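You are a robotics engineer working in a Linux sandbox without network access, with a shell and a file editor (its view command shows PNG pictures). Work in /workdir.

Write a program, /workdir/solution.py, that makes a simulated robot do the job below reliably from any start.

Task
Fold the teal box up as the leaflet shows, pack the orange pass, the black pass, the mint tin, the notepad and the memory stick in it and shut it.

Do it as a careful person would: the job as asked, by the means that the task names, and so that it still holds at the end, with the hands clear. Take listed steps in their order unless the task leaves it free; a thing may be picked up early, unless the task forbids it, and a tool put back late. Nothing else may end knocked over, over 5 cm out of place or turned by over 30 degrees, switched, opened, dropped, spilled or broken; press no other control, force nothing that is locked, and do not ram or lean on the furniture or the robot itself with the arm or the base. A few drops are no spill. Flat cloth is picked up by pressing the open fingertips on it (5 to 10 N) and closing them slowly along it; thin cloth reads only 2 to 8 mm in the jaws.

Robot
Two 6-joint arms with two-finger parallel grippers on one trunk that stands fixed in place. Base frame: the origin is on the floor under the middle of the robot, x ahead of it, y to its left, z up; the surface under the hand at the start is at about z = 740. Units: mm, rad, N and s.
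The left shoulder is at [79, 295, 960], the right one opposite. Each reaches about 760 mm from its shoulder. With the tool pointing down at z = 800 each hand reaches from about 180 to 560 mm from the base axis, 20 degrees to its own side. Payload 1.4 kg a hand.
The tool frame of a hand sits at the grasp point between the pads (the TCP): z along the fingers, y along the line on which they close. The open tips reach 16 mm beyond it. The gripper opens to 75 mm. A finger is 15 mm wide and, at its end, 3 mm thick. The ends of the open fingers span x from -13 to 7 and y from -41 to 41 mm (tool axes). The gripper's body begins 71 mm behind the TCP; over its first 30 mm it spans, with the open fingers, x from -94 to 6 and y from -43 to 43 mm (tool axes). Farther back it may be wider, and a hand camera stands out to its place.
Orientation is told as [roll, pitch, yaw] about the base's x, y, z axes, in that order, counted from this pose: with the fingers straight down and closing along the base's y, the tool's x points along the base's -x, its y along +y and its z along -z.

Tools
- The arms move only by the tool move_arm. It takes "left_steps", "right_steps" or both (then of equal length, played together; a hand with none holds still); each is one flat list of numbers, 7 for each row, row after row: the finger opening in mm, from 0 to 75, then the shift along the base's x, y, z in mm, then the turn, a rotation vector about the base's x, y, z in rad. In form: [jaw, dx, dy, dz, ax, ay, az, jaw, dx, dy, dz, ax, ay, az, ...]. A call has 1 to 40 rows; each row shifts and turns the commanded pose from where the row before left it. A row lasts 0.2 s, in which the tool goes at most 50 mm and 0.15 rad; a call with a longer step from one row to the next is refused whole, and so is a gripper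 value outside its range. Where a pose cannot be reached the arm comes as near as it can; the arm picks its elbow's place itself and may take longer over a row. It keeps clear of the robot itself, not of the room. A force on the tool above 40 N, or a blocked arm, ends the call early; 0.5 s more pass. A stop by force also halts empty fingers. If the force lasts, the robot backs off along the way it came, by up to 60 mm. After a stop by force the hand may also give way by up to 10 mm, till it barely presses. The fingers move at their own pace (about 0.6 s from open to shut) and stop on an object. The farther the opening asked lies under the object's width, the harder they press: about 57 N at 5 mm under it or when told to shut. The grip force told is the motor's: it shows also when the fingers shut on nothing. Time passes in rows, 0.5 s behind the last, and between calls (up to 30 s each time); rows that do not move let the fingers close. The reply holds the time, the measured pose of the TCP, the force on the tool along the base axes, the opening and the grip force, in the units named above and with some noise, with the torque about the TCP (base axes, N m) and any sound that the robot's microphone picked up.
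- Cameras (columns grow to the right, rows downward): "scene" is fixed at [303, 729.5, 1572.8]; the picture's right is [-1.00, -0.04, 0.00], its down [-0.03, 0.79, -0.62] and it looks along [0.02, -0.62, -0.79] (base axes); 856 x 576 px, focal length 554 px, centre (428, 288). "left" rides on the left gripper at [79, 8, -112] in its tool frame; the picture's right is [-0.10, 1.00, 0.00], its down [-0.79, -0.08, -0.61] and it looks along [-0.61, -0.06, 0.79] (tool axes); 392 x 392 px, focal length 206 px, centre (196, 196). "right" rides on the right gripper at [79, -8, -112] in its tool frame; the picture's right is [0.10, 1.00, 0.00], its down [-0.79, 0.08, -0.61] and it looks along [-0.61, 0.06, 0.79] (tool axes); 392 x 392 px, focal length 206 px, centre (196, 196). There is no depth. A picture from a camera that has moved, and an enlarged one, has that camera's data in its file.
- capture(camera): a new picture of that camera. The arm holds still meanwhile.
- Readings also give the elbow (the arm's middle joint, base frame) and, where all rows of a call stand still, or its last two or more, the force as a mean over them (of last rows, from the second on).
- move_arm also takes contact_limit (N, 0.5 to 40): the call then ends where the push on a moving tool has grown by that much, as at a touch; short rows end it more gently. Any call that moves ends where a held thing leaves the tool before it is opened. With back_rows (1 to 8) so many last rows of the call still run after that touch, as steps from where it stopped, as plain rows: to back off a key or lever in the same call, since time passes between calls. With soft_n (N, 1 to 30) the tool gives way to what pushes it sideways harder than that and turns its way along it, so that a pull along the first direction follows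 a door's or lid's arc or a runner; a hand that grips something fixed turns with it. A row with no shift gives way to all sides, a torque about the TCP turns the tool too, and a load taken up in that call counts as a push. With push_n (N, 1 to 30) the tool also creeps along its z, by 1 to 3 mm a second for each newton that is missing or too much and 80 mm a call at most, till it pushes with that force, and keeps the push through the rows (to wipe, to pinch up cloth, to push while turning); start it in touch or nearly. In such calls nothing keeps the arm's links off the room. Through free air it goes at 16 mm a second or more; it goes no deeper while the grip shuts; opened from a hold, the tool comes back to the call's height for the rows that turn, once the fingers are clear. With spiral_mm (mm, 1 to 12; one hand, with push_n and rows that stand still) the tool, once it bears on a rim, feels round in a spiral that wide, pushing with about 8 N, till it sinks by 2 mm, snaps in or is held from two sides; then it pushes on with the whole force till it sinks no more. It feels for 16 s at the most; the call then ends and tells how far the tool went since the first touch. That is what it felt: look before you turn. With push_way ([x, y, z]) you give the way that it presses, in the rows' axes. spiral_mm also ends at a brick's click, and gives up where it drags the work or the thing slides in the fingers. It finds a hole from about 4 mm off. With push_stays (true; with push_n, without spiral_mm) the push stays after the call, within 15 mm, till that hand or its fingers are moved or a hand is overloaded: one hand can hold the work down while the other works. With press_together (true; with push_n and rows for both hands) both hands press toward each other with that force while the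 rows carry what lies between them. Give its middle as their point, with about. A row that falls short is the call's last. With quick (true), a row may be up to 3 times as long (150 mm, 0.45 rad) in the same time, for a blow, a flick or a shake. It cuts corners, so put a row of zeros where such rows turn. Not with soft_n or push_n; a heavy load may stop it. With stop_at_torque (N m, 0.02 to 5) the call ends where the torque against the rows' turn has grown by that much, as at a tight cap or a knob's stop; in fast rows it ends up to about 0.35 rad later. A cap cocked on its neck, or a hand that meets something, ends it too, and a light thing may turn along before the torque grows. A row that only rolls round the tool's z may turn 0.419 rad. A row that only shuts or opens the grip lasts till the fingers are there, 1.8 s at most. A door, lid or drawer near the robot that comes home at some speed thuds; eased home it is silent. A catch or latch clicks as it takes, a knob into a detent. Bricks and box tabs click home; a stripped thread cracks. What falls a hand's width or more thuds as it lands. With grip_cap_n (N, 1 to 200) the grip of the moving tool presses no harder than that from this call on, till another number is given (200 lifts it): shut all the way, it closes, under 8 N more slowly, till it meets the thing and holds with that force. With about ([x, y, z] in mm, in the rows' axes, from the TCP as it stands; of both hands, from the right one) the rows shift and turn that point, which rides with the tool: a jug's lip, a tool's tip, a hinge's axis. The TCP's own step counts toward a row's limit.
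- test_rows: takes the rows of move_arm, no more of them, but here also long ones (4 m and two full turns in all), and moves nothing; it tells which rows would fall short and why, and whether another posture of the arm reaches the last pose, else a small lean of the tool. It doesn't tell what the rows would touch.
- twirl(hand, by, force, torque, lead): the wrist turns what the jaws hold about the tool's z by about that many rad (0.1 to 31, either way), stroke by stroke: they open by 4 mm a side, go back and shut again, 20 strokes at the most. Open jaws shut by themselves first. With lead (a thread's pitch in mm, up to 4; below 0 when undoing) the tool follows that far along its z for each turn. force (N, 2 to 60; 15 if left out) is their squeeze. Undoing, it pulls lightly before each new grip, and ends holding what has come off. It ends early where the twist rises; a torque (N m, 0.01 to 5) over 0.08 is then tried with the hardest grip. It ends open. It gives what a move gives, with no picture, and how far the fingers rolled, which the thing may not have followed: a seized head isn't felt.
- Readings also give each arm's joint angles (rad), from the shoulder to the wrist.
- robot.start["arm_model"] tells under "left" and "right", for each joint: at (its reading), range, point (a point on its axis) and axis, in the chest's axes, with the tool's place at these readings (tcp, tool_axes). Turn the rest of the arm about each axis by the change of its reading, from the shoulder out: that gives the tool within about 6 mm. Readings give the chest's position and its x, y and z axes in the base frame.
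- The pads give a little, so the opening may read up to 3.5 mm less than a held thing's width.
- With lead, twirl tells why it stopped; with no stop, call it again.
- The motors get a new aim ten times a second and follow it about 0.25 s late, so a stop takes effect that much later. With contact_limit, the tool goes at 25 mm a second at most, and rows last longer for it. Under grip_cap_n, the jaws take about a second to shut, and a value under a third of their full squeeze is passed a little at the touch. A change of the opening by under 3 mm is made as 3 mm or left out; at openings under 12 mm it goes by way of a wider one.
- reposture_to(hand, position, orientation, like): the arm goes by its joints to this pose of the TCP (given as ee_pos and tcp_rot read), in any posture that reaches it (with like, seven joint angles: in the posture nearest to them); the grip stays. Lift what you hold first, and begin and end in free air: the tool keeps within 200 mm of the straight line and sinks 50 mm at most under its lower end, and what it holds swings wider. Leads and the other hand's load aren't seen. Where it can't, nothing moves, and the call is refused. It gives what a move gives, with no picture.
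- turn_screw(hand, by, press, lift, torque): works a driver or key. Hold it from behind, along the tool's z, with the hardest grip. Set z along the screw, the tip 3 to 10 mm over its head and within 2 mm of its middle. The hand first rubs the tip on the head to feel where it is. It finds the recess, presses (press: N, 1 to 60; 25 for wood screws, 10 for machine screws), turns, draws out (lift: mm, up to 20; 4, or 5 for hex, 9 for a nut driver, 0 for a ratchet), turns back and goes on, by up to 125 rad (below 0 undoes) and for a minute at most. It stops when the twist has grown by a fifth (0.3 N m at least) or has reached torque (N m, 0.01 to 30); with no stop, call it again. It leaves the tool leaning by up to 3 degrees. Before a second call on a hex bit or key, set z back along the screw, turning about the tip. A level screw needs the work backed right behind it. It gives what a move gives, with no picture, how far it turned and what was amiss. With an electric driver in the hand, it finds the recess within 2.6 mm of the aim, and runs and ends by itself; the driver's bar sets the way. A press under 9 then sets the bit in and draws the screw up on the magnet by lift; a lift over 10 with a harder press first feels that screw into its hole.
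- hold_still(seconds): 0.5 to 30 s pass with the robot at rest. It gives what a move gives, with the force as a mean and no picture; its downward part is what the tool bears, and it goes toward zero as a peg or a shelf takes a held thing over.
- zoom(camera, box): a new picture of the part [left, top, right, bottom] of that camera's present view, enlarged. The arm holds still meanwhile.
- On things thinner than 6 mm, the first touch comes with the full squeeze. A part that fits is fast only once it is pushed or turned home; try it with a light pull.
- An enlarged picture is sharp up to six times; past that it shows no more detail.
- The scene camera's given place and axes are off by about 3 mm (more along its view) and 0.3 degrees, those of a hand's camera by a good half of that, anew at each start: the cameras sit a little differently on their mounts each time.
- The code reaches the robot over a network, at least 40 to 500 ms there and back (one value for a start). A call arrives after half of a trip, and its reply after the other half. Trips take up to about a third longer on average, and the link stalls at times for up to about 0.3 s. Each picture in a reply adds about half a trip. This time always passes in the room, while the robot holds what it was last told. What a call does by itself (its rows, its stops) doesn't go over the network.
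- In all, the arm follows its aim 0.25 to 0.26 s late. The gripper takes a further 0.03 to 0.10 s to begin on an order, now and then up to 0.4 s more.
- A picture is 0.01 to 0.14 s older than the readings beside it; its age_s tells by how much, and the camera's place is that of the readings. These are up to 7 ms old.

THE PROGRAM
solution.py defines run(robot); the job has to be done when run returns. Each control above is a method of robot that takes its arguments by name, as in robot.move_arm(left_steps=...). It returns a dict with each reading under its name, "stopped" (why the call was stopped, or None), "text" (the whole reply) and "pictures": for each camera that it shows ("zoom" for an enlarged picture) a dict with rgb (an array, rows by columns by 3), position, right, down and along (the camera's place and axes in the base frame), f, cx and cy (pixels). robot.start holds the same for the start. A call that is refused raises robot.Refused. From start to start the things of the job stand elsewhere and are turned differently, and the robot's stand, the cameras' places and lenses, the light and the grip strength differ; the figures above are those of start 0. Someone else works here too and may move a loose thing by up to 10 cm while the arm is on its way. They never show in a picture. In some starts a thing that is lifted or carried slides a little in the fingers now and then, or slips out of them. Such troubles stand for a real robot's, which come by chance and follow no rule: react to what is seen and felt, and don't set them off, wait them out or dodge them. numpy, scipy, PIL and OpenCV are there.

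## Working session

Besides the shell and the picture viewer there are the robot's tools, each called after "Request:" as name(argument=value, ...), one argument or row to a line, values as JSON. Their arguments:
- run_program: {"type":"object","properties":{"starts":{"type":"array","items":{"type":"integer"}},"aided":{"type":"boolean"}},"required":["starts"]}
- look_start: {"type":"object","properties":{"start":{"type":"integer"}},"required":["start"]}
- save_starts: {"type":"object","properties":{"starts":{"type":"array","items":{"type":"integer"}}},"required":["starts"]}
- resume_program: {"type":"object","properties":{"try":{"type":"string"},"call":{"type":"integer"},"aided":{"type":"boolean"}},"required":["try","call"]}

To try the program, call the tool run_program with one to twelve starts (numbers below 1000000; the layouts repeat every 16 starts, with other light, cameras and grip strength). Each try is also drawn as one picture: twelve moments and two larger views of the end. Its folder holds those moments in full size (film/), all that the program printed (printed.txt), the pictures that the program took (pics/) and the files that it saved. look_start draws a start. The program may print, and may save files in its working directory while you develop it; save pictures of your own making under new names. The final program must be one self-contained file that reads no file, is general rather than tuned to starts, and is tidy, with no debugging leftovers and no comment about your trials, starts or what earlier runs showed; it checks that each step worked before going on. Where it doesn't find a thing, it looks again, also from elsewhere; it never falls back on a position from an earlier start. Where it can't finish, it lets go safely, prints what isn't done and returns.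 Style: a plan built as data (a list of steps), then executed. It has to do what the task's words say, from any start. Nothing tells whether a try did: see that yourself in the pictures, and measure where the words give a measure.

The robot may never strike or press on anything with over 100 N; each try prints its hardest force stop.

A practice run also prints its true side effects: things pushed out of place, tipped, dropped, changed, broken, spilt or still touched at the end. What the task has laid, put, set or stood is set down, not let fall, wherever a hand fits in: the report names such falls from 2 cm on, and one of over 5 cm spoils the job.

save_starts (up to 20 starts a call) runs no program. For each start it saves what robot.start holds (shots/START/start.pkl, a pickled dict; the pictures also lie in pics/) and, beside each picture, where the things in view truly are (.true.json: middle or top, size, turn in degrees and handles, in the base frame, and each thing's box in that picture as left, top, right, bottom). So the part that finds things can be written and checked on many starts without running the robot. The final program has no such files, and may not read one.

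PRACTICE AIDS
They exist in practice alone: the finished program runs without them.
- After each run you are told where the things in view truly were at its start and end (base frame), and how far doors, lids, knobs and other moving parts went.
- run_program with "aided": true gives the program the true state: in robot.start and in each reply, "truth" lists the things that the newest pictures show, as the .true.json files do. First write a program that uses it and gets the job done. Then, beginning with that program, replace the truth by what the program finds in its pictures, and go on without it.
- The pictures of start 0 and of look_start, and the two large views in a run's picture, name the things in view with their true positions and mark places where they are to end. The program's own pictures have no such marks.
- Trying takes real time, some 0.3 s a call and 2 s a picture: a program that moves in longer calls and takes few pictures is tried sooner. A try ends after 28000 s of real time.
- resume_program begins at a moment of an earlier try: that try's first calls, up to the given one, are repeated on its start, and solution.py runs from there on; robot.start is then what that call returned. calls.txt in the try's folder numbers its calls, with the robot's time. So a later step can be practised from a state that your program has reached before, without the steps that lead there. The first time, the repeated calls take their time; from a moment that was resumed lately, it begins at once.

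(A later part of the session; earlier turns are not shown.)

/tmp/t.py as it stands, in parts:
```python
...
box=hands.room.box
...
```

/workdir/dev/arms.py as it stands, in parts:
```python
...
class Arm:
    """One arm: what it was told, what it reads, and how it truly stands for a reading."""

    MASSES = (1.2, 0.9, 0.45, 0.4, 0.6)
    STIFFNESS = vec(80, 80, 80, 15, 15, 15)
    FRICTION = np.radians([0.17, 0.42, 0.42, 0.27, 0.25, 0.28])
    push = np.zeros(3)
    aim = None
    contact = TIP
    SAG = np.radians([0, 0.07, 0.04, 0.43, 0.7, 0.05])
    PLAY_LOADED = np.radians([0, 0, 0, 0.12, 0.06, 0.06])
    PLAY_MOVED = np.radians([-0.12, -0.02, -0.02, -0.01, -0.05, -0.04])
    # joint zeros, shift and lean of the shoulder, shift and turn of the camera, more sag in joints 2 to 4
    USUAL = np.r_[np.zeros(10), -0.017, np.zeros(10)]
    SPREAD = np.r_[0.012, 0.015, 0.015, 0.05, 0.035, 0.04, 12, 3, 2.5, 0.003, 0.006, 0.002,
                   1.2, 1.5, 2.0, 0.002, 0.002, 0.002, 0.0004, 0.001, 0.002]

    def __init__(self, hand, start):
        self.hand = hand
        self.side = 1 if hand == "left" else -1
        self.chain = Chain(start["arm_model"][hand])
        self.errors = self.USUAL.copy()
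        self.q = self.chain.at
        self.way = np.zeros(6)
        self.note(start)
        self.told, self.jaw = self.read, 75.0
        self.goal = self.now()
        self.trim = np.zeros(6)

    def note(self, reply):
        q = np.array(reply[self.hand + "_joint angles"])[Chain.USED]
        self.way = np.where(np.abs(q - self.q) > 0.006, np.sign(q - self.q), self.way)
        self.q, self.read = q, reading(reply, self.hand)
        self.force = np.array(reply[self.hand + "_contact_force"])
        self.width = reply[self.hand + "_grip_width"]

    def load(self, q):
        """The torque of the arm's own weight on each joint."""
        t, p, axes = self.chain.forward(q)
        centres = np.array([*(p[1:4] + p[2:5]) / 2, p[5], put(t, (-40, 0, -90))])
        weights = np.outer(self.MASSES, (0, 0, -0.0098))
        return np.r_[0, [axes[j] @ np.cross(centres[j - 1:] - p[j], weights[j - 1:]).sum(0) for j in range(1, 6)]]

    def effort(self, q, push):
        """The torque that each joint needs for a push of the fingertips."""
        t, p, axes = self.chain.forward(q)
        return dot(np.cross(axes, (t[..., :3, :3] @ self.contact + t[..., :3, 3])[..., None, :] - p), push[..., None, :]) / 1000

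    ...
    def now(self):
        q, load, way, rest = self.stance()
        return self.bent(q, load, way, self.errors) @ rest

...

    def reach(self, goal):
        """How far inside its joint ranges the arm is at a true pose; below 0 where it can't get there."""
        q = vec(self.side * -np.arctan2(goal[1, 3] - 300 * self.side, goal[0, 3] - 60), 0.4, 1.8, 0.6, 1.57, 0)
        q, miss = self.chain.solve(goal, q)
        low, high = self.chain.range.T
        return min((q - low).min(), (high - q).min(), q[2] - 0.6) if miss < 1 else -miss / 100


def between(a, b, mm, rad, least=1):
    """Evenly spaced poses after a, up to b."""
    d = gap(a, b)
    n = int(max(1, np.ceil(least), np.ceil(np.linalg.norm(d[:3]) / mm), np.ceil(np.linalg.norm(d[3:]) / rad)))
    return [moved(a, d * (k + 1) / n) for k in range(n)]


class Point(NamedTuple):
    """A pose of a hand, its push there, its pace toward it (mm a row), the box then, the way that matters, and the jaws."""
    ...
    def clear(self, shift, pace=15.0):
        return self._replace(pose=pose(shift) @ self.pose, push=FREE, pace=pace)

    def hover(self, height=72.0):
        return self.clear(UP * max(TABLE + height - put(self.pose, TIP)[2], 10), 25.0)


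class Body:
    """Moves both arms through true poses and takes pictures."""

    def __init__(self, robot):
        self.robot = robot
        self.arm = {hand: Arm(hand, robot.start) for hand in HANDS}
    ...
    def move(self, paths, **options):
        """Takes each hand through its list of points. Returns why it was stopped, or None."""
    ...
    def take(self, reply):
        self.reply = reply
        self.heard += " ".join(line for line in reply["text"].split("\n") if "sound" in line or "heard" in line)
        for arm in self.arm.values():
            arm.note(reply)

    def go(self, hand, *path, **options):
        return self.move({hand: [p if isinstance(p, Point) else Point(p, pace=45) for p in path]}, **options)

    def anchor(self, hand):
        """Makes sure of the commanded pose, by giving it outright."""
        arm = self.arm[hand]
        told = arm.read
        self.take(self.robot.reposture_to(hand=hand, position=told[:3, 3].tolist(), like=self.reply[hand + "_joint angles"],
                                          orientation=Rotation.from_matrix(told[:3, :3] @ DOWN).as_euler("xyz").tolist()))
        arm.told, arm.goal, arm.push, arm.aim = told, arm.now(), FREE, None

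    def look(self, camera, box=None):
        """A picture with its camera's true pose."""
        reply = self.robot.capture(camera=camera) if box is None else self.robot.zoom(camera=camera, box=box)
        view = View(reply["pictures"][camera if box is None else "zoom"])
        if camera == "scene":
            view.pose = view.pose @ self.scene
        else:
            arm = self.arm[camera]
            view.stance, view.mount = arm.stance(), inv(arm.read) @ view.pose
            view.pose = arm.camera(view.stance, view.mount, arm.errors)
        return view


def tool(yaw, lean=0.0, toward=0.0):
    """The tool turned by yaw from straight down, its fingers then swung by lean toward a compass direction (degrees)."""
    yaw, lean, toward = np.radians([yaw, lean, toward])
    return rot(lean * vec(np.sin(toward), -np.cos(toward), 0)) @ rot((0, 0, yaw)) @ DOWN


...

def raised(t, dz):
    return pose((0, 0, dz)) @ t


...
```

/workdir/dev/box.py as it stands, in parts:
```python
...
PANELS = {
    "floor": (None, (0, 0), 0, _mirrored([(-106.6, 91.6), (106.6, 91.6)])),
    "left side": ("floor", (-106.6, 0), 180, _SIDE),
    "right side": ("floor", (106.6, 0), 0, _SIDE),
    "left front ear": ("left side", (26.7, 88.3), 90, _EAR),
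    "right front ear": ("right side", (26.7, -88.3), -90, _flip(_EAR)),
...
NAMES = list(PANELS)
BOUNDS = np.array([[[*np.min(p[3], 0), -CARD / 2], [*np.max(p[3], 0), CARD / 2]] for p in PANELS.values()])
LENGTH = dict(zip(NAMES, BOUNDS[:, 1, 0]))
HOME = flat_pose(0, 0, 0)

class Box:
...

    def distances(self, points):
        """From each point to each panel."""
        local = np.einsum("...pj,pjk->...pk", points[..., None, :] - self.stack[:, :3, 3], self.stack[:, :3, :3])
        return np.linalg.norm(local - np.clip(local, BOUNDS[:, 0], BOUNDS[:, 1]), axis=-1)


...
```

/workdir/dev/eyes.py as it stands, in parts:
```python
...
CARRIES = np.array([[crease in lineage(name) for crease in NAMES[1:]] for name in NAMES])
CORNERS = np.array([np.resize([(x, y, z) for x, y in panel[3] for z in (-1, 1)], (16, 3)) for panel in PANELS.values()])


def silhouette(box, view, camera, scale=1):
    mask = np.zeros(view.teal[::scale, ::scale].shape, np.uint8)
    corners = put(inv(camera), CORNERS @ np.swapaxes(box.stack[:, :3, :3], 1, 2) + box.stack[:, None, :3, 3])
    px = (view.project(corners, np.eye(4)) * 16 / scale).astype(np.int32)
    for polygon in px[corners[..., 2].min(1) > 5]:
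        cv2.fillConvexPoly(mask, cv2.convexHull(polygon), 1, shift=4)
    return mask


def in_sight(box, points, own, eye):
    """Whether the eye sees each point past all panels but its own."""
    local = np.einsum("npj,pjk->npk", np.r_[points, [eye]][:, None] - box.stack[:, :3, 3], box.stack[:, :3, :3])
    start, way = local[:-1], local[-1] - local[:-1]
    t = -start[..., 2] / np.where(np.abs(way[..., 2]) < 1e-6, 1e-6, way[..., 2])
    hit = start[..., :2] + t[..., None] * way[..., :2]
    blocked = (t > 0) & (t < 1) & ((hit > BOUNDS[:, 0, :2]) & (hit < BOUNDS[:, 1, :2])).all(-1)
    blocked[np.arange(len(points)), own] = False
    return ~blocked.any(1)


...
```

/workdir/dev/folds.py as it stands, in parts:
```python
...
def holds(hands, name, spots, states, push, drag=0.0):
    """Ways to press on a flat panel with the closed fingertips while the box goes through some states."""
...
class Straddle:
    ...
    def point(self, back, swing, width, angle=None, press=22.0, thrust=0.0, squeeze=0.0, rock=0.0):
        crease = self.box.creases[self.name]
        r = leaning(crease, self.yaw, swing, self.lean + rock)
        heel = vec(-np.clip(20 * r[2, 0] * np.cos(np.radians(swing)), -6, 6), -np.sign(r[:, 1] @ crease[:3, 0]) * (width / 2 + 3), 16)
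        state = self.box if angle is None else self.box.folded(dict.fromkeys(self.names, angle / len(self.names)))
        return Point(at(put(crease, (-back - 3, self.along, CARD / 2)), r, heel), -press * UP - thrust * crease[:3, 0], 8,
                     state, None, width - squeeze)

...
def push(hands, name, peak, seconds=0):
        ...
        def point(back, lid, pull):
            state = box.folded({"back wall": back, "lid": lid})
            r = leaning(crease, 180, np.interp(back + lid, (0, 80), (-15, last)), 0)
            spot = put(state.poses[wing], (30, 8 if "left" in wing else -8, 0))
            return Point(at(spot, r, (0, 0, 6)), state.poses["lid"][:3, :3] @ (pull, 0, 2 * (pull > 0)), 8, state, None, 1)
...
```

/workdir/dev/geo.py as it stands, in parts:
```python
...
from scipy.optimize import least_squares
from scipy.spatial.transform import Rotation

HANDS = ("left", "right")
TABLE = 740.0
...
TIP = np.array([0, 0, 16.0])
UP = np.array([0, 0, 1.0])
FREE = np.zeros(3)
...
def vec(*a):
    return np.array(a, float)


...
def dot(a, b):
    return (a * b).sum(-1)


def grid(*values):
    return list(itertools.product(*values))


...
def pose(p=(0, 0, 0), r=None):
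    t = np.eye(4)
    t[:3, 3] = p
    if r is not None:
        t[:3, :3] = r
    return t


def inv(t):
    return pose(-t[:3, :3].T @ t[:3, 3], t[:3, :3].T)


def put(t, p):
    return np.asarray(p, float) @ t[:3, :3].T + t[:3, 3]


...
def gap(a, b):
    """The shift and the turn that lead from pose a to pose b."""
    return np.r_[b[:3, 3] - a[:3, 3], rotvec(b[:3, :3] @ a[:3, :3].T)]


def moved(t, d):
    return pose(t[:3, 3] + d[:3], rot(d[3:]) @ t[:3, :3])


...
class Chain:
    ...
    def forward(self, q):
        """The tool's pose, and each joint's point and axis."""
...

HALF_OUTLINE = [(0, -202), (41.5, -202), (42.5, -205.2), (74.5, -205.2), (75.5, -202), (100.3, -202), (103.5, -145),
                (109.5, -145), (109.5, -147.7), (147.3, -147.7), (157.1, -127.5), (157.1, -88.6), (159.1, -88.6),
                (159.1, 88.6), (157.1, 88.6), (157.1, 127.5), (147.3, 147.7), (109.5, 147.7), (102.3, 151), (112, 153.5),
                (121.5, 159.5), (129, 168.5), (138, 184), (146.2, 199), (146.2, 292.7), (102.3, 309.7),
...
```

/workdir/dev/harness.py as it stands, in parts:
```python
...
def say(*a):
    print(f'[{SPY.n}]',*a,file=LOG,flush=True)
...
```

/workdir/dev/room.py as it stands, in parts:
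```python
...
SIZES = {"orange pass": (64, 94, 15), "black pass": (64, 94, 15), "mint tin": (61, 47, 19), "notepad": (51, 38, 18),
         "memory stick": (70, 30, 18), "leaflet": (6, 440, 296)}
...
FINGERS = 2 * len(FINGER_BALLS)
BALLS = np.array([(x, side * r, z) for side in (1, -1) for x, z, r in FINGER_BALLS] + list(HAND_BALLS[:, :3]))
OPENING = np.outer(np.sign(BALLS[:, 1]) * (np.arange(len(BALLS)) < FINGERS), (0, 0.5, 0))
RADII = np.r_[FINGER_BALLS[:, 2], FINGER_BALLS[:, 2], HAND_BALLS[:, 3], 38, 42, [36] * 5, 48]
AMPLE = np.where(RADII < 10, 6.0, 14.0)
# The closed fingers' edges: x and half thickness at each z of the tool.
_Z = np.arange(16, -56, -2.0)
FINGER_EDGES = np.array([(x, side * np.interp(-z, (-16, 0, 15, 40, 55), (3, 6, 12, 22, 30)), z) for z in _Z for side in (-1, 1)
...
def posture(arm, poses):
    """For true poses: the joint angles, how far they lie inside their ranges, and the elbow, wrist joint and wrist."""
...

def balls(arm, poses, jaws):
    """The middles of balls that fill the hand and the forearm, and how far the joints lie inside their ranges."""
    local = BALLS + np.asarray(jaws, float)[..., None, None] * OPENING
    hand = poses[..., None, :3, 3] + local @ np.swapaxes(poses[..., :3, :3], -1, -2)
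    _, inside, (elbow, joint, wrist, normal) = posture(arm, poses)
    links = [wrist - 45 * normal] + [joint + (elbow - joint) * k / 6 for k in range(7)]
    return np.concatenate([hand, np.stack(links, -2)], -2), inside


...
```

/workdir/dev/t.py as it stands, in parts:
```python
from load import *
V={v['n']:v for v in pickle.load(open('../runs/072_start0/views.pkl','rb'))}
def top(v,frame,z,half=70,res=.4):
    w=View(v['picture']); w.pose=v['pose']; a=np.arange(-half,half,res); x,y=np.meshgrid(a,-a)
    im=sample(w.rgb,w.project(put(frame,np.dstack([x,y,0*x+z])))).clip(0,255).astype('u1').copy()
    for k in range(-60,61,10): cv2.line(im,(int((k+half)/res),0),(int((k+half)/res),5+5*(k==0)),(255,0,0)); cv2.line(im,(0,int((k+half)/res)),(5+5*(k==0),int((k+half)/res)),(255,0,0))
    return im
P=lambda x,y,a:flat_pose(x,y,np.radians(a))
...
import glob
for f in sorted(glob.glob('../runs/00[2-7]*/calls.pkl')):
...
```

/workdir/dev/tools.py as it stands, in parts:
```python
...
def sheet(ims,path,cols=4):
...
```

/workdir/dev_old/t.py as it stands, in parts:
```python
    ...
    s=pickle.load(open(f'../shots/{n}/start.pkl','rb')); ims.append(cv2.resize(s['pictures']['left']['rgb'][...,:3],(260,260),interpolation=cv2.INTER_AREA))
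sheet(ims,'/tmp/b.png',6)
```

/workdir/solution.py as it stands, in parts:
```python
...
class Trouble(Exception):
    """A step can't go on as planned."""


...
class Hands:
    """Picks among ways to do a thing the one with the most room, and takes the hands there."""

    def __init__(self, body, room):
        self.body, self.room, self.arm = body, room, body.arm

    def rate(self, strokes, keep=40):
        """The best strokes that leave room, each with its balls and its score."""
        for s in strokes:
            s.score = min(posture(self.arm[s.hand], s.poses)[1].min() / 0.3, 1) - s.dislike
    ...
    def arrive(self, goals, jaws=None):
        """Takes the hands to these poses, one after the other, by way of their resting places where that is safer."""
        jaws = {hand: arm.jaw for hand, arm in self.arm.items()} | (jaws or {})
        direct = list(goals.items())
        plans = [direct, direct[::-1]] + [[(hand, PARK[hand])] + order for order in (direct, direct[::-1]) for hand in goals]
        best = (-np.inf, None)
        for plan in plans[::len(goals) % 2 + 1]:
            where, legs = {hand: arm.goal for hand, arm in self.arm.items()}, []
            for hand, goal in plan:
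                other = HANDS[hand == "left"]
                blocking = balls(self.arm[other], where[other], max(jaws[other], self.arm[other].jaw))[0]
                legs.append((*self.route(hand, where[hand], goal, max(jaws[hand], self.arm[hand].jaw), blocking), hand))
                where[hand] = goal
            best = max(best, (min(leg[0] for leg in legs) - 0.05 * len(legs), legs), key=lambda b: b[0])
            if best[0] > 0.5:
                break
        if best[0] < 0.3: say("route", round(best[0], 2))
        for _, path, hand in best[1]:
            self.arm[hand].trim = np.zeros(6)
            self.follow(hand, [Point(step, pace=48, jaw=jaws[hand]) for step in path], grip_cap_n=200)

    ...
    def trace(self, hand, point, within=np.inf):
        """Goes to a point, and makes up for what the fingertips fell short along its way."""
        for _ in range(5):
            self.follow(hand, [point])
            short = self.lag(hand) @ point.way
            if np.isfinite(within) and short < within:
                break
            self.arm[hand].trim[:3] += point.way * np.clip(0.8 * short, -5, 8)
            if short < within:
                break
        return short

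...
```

View /tmp/a.png

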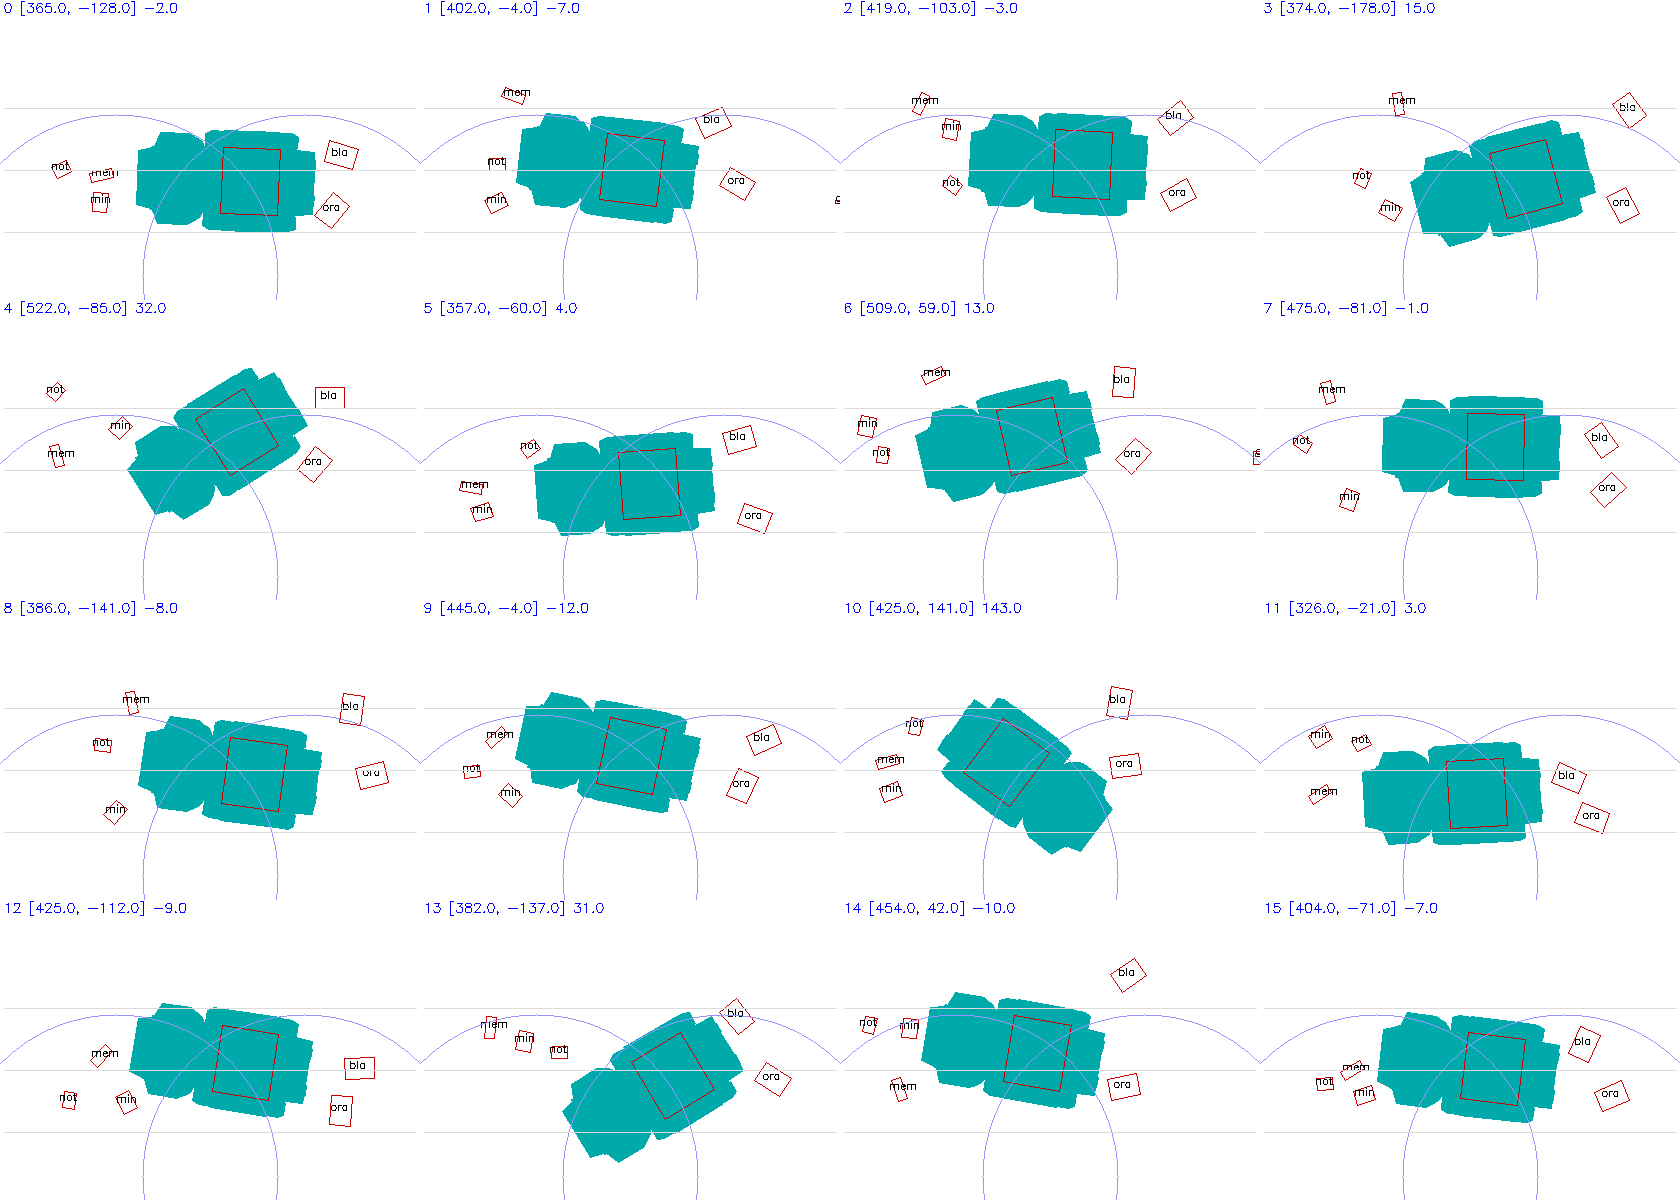

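```bash
cd /workdir/dev; cat load.py tools.py; ps aux | grep maps | head; cat > /tmp/showmap.py <<'E'
import numpy as np,sys,glob,cv2
ims=[]
for f in sorted(glob.glob('/tmp/map_*.npy')):
    M=np.load(f); row=[]
    for a in range(5):
        m=M[a][::-1,::-1]
        im=np.zeros(m.shape+(3,),np.uint8); im[...,1]=np.clip(m,0,1)*200+55*(m>-0.9); im[...,2]=(m<-0.9)*90+((m>-0.9)&(m<0.25))*120
        im=cv2.resize(im,None,fx=11,fy=9,interpolation=0); row.append(cv2.copyMakeBorder(im,2,2,2,2,0,value=(255,255,255)))
    lab=np.full((row[0].shape[0],60,3),255,np.uint8); cv2.putText(lab,f[9:-4],(1,40),0,.45,(0,0,0))
    ims.append(np.hstack([lab]+row))
if len(ims)%2: ims.append(ims[0]*0)
cv2.imwrite('/tmp/b.png',np.hstack([np.vstack(ims[:len(ims)//2]),np.vstack(ims[len(ims)//2:])]))
E
python /tmp/showmap.py
```

```text
import sys,pickle,types,glob,json,time
import numpy as np
PARTS=open('/workdir/dev/build.sh').read().split('cat ')[1].split(' >')[0].split()
m=types.ModuleType('solmod'); sys.modules['solmod']=m
exec(compile(''.join(open('/workdir/dev/'+p).read() for p in PARTS),'/workdir/solution.py','exec'),m.__dict__)
m.say=lambda *a: print(*a)
globals().update({k:v for k,v in m.__dict__.items() if not k.startswith('__')})
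from tools import sheet
np.set_printoptions(precision=1,suppress=True,linewidth=200)
import pickle, json, sys
from geo import *
from PIL import Image
np.set_printoptions(precision=2,suppress=True,linewidth=200)
LOCAL={'teal box':(0,0),'teal box lid flap':(0,317.7),'teal box lid':(0,144.5),'teal box right lid wing':(102,231.2),'teal box left lid wing':(-102,231.2),'teal box left side':(-106.6,0),'teal box right side':(106.6,0),'teal box left back ear':(-133.8,88.3),'teal box right back ear':(133.8,88.3),'teal box left front ear':(-133.8,-88.3),'teal box right front ear':(133.8,-88.3),'teal box back wall':(0,91.7),'teal box front wall':(0,-91.7),'teal box wall top':(0,-145),'teal box inner wall':(0,-151.7)}
def true_flat(truths):
    T={t['name']:t for tr in truths for t in tr}
    A=np.array([LOCAL[n] for n in T if n in LOCAL]); B=np.array([T[n].get('pivot',T[n].get('centre'))[:2] for n in T if n in LOCAL])
    a,b=A-A.mean(0),B-B.mean(0)
    yaw=np.arctan2((a[:,0]*b[:,1]-a[:,1]*b[:,0]).sum(),(a*b).sum())
    t=B.mean(0)-rot((0,0,yaw))[:2,:2]@A.mean(0)
    return flat_pose(*t,yaw)
def sheet(ims,path,cols=4):
    h=max(i.shape[0] for i in ims); w=max(i.shape[1] for i in ims)
    rows=(len(ims)+cols-1)//cols; out=np.zeros((rows*h,cols*w,3),'u1')
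    for k,i in enumerate(ims): out[k//cols*h:k//cols*h+i.shape[0],k%cols*w:k%cols*w+i.shape[1]]=i
    Image.fromarray(out).save(path)
agent     2268  0.0  0.0   4320  2676 ?        S    07:02   0:00 grep maps
```

View /tmp/b.png

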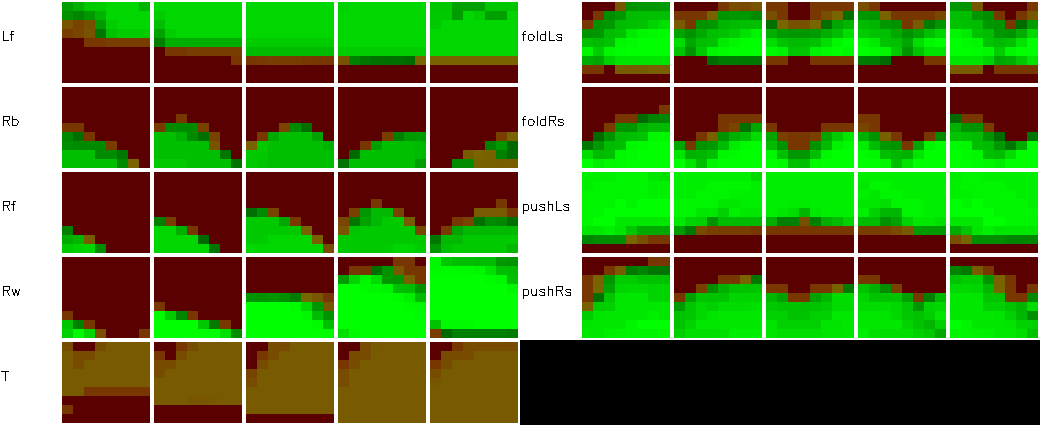

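```bash
kill -- -$(cat /tmp/bash_jobs.1000/7d2dc94228be/pid); cd /workdir; cp -r dev dev_mid; cd dev; rm -f folds.py t.py t2.py t3.py mot0.py exp_main.py plan_test.py
python - <<'E'
import re
g=open('geo.py').read()
g=g[:g.index('\n\nHALF_OUTLINE')]
open('geo.py','w').write(g)
a=open('arms.py').read()
a=a[:a.index('\n\ndef raised')]
a=a[:a.index('\n    def reach(self')]+a[a.index('\n\ndef between'):]
a=a.replace('''    push = np.zeros(3)
    aim = None
    contact = TIP
''','').replace('''        self.note(start)
        self.told, self.jaw = self.read, 75.0
''','''        self.note(start)
        self.told, self.jaw = self.read, 75.0
        self.push, self.contact, self.aim = FREE, TIP, None
''').replace("view.pose = view.pose @ self.scene","view.pose = self.scene @ view.pose")
a=a.replace('''    def go(self, hand, *path, **options):
        return self.move({hand: [p if isinstance(p, Point) else Point(p, pace=45) for p in path]}, **options)
''','''    def wait(self, seconds):
        self.take(self.robot.hold_still(seconds=seconds))
''')
a=a.replace('''        return self.clear(UP * max(TABLE + height - put(self.pose, TIP)[2], 10), 25.0)
''','''        return self.clear(UP * max(TABLE + height - put(self.pose, TIP)[2], 10), 25.0)

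    def landing(self):
        return [self.clear(9 * UP), self.clear(FREE, 3), self]

    def lifting(self):
        return [self.clear(FREE, 8), self.clear(9 * UP)]
''')
open('arms.py','w').write(a)
r=open('room.py').read()
r=r[:r.index('def balls(')]+'''def hand_balls(poses, jaws):
    """The middles of balls that fill the hand."""
    local = BALLS + np.asarray(jaws, float)[..., None, None] * OPENING
    return poses[..., None, :3, 3] + local @ np.swapaxes(poses[..., :3, :3], -1, -2)


def balls(arm, poses, jaws):
    """The same for the hand and the forearm, and how far the joints lie inside their ranges."""
    _, inside, (elbow, joint, wrist, normal) = posture(arm, poses)
    links = [wrist - 45 * normal] + [joint + (elbow - joint) * k / 6 for k in range(7)]
    return np.concatenate([hand_balls(poses, jaws), np.stack(links, -2)], -2), inside


def ordered(arm, poses, pushes, jaws):
    """The balls where the controller takes the hand to be: it sees the command, which lies beyond a pushing hand."""
    q = posture(arm, poses)[0] - arm.errors[:6]
    return balls(arm, arm.chain.forward(q + arm.effort(q, pushes) / Arm.STIFFNESS)[0], jaws)


def apart(a, b, some=slice(None)):
    """For each pose of one hand's balls and each of the other's, the least gap between them."""
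    radii = RADII[some]
    gaps = cdist(a[..., some, :].reshape(-1, 3), b[..., some, :].reshape(-1, 3))
    gaps = gaps.reshape(len(gaps) // len(radii), len(radii), -1, len(radii))
    return ((gaps - radii[:, None, None]).min(1) - radii).min(-1)


def off_stand(centres):
    """The gaps between a hand's balls and the robot's stand."""
    x, z = np.maximum(centres[..., 0] - 140, 0), np.maximum(centres[..., 2] - 880, 0)
    return np.sqrt(x * x + z * z) - 18 - RADII[:centres.shape[-2]]


def off_block(points, frame, size):
    """The distances of points from a block that stands on a frame."""
    beyond = np.maximum(np.abs(put(inv(frame), points) - (0, 0, size[2] / 2)) - np.divide(size, 2), 0)
    return np.sqrt(dot(beyond, beyond))


def footprint(name, frame):
    """Points all over a thing's underside."""
    return put(frame, np.array(grid(*[np.linspace(-0.5, 0.5, int(size / 25) + 2) for size in SIZES[name][:2]], [0])) * SIZES[name])


def box_room(centres, box, touched=()):
    """The room that the box leaves a hand: 1 is ample, below 0 they touch. Touched names what its fingers are meant to meet."""
    count = centres.shape[-2]
    gaps = box.distances(centres) - RADII[:count, None]
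    gaps[..., :len(BALLS) if "palm" in touched else FINGERS, [name in touched for name in NAMES]] = np.inf
    return (gaps.min(-1) / AMPLE[:count]).min(-1)


class Room:
    """The box, the other things, and the x from which on there is sure to be table."""

    def __init__(self, box):
        self.box = box
        self.edge = 0.0
        self.things = {}

    def score(self, centres, inside, touched=()):
        """The room that all but the box leaves a hand."""
        x, y, z = np.moveaxis(centres, -1, 0)
        shoulder = np.sqrt((x - 60) ** 2 + (np.abs(y) - 300) ** 2 + np.maximum(np.abs(z - 950) - 50, 0) ** 2) - 55
        gaps = np.where(RADII < 6 * bool(touched), 99, z - TABLE)
        for name in self.things.keys() - set(touched):
            near = x > 480 if name == "leaflet" else z < TABLE + 65
            gaps[near] = np.minimum(gaps[near], off_block(centres[near], self.things[name], SIZES[name]))
        room = np.minimum(np.minimum(off_stand(centres) / 25, (shoulder - RADII) / 45), (gaps - RADII) / AMPLE)
        return np.minimum(room.min(-1), inside / 0.3)
'''
r=r.replace("AMPLE = np.where(RADII < 10, 6.0, 14.0)\n","AMPLE = np.where(RADII < 10, 6.0, 14.0)\nOUTERMOST = FINGERS + np.array([0, 3, 8, 11, 12, 14, 19, 20, 21])\n")
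open('room.py','w').write(r)
g=open('geo.py').read().replace("from scipy.spatial.transform","from scipy.spatial.distance import cdist\nfrom scipy.spatial.transform")
open('geo.py','w').write(g)
b=open('box.py').read()
b=b.replace('''        local = np.einsum("...pj,pjk->...pk", points[..., None, :] - self.stack[:, :3, 3], self.stack[:, :3, :3])
        return np.linalg.norm(local - np.clip(local, BOUNDS[:, 0], BOUNDS[:, 1]), axis=-1)
''','''        beyond = np.maximum(np.abs(self.local(points) - BOUNDS.mean(1)) - np.ptp(BOUNDS, axis=1) / 2, 0)
        return np.sqrt(np.einsum("...k,...k", beyond, beyond))
''').replace('''    def distances(self, points):''','''    def local(self, points):
        """Each point in each panel's axes."""
        r = self.stack[:, :3, :3]
        return (points @ np.hstack(r)).reshape(*points.shape[:-1], -1, 3) - np.einsum("pj,pjk->pk", self.stack[:, :3, 3], r)

    def corners(self):
        return CORNERS @ np.swapaxes(self.stack[:, :3, :3], 1, 2) + self.stack[:, None, :3, 3]

    def distances(self, points):''').replace("HOME = flat","CORNERS = np.array([np.resize([(x, y, z) for x, y in panel[3] for z in (-1, 1)], (16, 3)) for panel in PANELS.values()])\nHOME = flat")
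open('box.py','w').write(b)
e=open('eyes.py').read()
e=re.sub(r"CORNERS = np.array.*\n","",e)
e=e.replace("put(inv(camera), CORNERS @ np.swapaxes(box.stack[:, :3, :3], 1, 2) + box.stack[:, None, :3, 3])","put(inv(camera), box.corners())")
e=e.replace('np.einsum("npj,pjk->npk", np.r_[points, [eye]][:, None] - box.stack[:, :3, 3], box.stack[:, :3, :3])',"box.local(np.r_[points, [eye]])")
open('eyes.py','w').write(e)
E
cat > moves.py <<'E'


# ---------------------------------------------------------------- choosing and making moves

PARK = {"left": pose((260, 470, 990), tool(0)), "right": pose((260, -470, 990), tool(0))}
OTHER = dict(zip(HANDS, HANDS[::-1]))
# back, aside and up
DETOURS = [(0, 0, 0), (0, 0, 50), (40, 0, 100), (0, 90, 40), (40, 90, 110), (60, 0, 170), (50, 180, 90), (80, 120, 190)]


class Trouble(Exception):
    """A step can't go on as planned."""


class Stroke:
    """One way for a hand to do something, as named lists of points. How tells it from the others of its kind."""

    def __init__(self, jaw, touched, dislike, how, **parts):
        self.jaw, self.touched, self.dislike, self.how, self.parts = jaw, touched, dislike, how, parts
        self.points = sum(parts.values(), [])

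    def placed(self, hand, move):
        """The stroke as one hand makes it, moved from where it was planned."""
        stroke = copy.copy(self)
        vars(stroke).update({part: [point.placed(move) for point in points] for part, points in self.parts.items()}, hand=hand, move=move)
        return stroke


class Ways:
    """The strokes of one kind for which the box leaves room."""

    def __init__(self, strokes, hands=HANDS):
        points = [point for stroke in strokes for point in stroke.points]
        poses, pushes = np.array([point.pose for point in points]), np.array([point.push for point in points])
        jaws = np.array([point.jaw or stroke.jaw for stroke in strokes for point in stroke.points])
        kinds = [(point.box, tuple(stroke.touched)) for stroke in strokes for point in stroke.points]
        room = np.zeros(len(points))
        for kind in set(kinds):
            some = np.array([other == kind for other in kinds])
            room[some] = box_room(hand_balls(poses[some], jaws[some]), *kind)
        room = room.reshape(len(strokes), -1).min(1)
        dislikes = np.array([stroke.dislike for stroke in strokes]) - 0.6 * np.minimum(room, 1)
        self.hands, self.touched = hands, list(strokes[0].touched)
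        self.strokes = list(itertools.compress(strokes, room > 0))
        self.poses, self.pushes, self.jaws = (a.reshape(len(strokes), -1, *a.shape[1:])[room > 0] for a in (poses, pushes, jaws))
        self.dislikes = (dislikes - dislikes.min())[room > 0]


class Hands:
    """Picks among ways to do a thing the one with the most room, and takes the hands there."""

    def __init__(self, body, room):
        self.body, self.room, self.arm = body, room, body.arm

    def hope(self, ways, move):
        """What the best score may be at the most."""
        poses = move @ ways.poses[:, 1::max(ways.poses.shape[1] // 5, 1)]
        room = np.minimum(off_stand(hand_balls(poses, 0)).min((1, 2)) / 25, 1)
        reach = np.max([posture(self.arm[hand], poses)[1].min(1) / 0.3 for hand in ways.hands], 0)
        return (np.minimum(room, reach) - ways.dislikes).max(initial=-1)

    def rate(self, hand, ways, move, ignored):
        """The strokes that leave a hand room, the best first: their numbers, that room, their true and their ordered balls."""
        arm, poses = self.arm[hand], move @ ways.poses
        k = np.flatnonzero(posture(arm, poses)[1].min(1) > 0)
        poses, pushes = poses[k], ways.pushes[k] @ move[:3, :3].T
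        centres, inside = balls(arm, poses, ways.jaws[k])
        told, told_inside = ordered(arm, poses, pushes, ways.jaws[k])
        borne = np.where(pushes[..., 2] < -7, poses[..., 0, :3] @ TIP + poses[..., 0, 3] - self.room.edge, np.inf)
        room = np.min([self.room.score(centres, inside, ways.touched + ignored), told_inside / 0.1,
                       off_stand(told).min(-1) / 12, borne / 15], (0, 2), initial=1)
        order = [i for i in np.argsort(ways.dislikes[k] - room, kind="stable") if room[i] > 0]
        return k[order], room[order], centres[order], told[order]

    def best(self, works, holds, move, ignored=()):
        """The score of the best stroke, or pair of strokes for the two hands, and the strokes."""
        best = (-1.0, [])
        for hand in works.hands:
            rated = list(zip(*self.rate(hand, works, move, list(ignored))))[:24]
            if holds and rated:
                numbers, rooms, others, others_told = self.rate(OTHER[hand], holds, move, list(ignored))
            for k, room, centres, told in rated:
                if room - works.dislikes[k] <= best[0]:
                    break
                if not holds:
                    best = (room - works.dislikes[k], [(works.strokes[k], hand)])
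                    continue
                if not len(numbers):
                    break
                dislikes = works.dislikes[k] + holds.dislikes[numbers]
                hopes = np.min([rooms, apart(told[1::2], others_told[:, -1], OUTERMOST).min(0) / 20 - 1], 0, initial=room) - dislikes
                for j in np.argsort(-hopes, kind="stable")[:12]:
                    if hopes[j] <= best[0]:
                        break
                    between_them = min(apart(centres, others[j, -1]).min() / 40, apart(told, others_told[j, -1]).min() / 20 - 1,
                                       apart(told[0], others_told[j, 0]).min() / 15 - 1)
                    score = min(hopes[j], between_them - dislikes[j])
                    if between_them > 0 and score > best[0]:
                        best = (score, [(works.strokes[k], hand), (holds.strokes[numbers[j]], OTHER[hand])])
        return best[0], [stroke.placed(hand, move) for stroke, hand in best[1]]

    def route(self, hand, start, goal, jaw, other, load=None):
        """The score of the best way from one pose to another, past the other hand's balls, and the way. A load is points of the tool."""
        arm, room = self.arm[hand], self.room
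        ends = posture(arm, np.array([start, goal]))[0]
        count = int(max(np.abs(ends[1] - ends[0]).max() / 0.12, np.linalg.norm(gap(start, goal)[:3]) / 30)) + 1
        t = np.linspace(0, 1, count + 1)
        line = pose(arm.errors[6:9]) @ arm.chain.forward(ends[0] + t[:, None] * (ends[1] - ends[0]))[0]
        line[0], line[-1] = start, goal
        best = (-np.inf, None)
        for k, (back, aside, up) in enumerate(DETOURS):
            path = line.copy()
            path[:, :3, 3] += np.minimum(1.3 * np.sin(np.pi * t), 1)[:, None] * vec(-back, aside * arm.side, up)
            centres, inside = balls(arm, path, jaw)
            scores = [room.score(centres, inside), box_room(centres, room.box), apart(centres, other)[:, 0] / 25 - 0.8]
            if load is not None:
                scores.append([room.box.distances(put(step, load)).min() / 15 - 0.6 for step in path])
            scores = np.min(scores, 0, initial=1)
            best = max(best, (scores.min() - 0.03 * k, list(path[1:])), key=lambda b: b[0])
            if scores.min() > min(scores[0], scores[-1]) - 0.1:
                break
        return best

    def arrive(self, goals, jaws=None):
        """Takes the hands to these poses, one after the other, by way of their resting places where that is safer."""
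        jaws = {hand: arm.jaw for hand, arm in self.arm.items()} | (jaws or {})
        direct = [(hand, goal) for hand, goal in goals.items()
                  if distance(self.arm[hand].goal, goal) > 2 or jaws[hand] != self.arm[hand].jaw]
        plans = [direct, direct[::-1]] + [[(hand, PARK[hand])] + order for order in (direct, direct[::-1]) for hand, _ in direct]
        best = (-np.inf, None)
        for plan in plans:
            where, legs = {hand: arm.goal for hand, arm in self.arm.items()}, []
            for hand, goal in plan:
                other = OTHER[hand]
                blocking = balls(self.arm[other], where[other], max(jaws[other], self.arm[other].jaw))[0]
                legs.append((*self.route(hand, where[hand], goal, max(jaws[hand], self.arm[hand].jaw), blocking), hand))
                where[hand] = goal
            best = max(best, (min((leg[0] for leg in legs), default=1) - 0.05 * len(legs), legs), key=lambda b: b[0])
            if best[0] > 0.5:
                break
        if best[0] < 0.2: say("route", round(best[0], 2))  # DEV
        for _, path, hand in best[1]:
            self.relax(hand, [Point(step, pace=48, jaw=jaws[hand]) for step in path], grip_cap_n=200)

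    def together(self, paths, **options):
        stopped = self.body.move(paths, **options)
        if stopped:
            raise Trouble(f"an arm was stopped ({stopped})")

    def follow(self, hand, points, **options):
        self.together({hand: points}, **options)

    def relax(self, hand, points, **options):
        self.arm[hand].trim = np.zeros(6)
        self.follow(hand, points, **options)

    def lag(self, hand):
        arm = self.arm[hand]
        return put(arm.goal, TIP) - put(arm.now(), TIP)

    def trace(self, hand, point, within=np.inf):
        """Goes to a point, and makes up for what the fingertips fell short along its way."""
        for _ in range(5):
            self.follow(hand, [point])
            short = self.lag(hand) @ point.way
            if np.isfinite(within) and short < within:
                break
            self.arm[hand].trim[:3] += point.way * np.clip(0.8 * short, -5, 8)
            if short < within:
                break
        return short

    def retreat(self):
        """Takes the pushes off, lets go and lifts both hands clear."""
        for hand, arm in sorted(self.arm.items(), key=lambda item: -item[1].push[2]):
            arm.trim, arm.contact = np.zeros(6), TIP
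            still = Point(arm.goal, jaw=min(arm.width + 12, 75) if arm.width > 1 else arm.jaw)
            self.body.move({hand: [still] * 4})
            self.body.move({hand: [still.hover(110)]})
        for hand in HANDS:
            self.body.anchor(hand)
E
python - <<'E'
g=open('geo.py').read()
g=g.replace('''def moved(t, d):''','''def distance(a, b, radius=150):
    """How far apart two poses are, for a thing of some radius."""
    return np.linalg.norm(gap(a, b) * (1, 1, 1, radius, radius, radius))


def moved(t, d):''')
open('geo.py','w').write(g)
E
python - <<'E'
from PIL import Image
import numpy as np,sys
sys.path.insert(0,'/workdir/dev')
from tools import sheet
import glob
sheet([np.array(Image.open(glob.glob(f'/workdir/shots/{n}/pics/*scene.png')[0]).convert('RGB').resize((428,288))) for n in range(16)],'/tmp/a.png',4)
E
```

```text
(no output)
```

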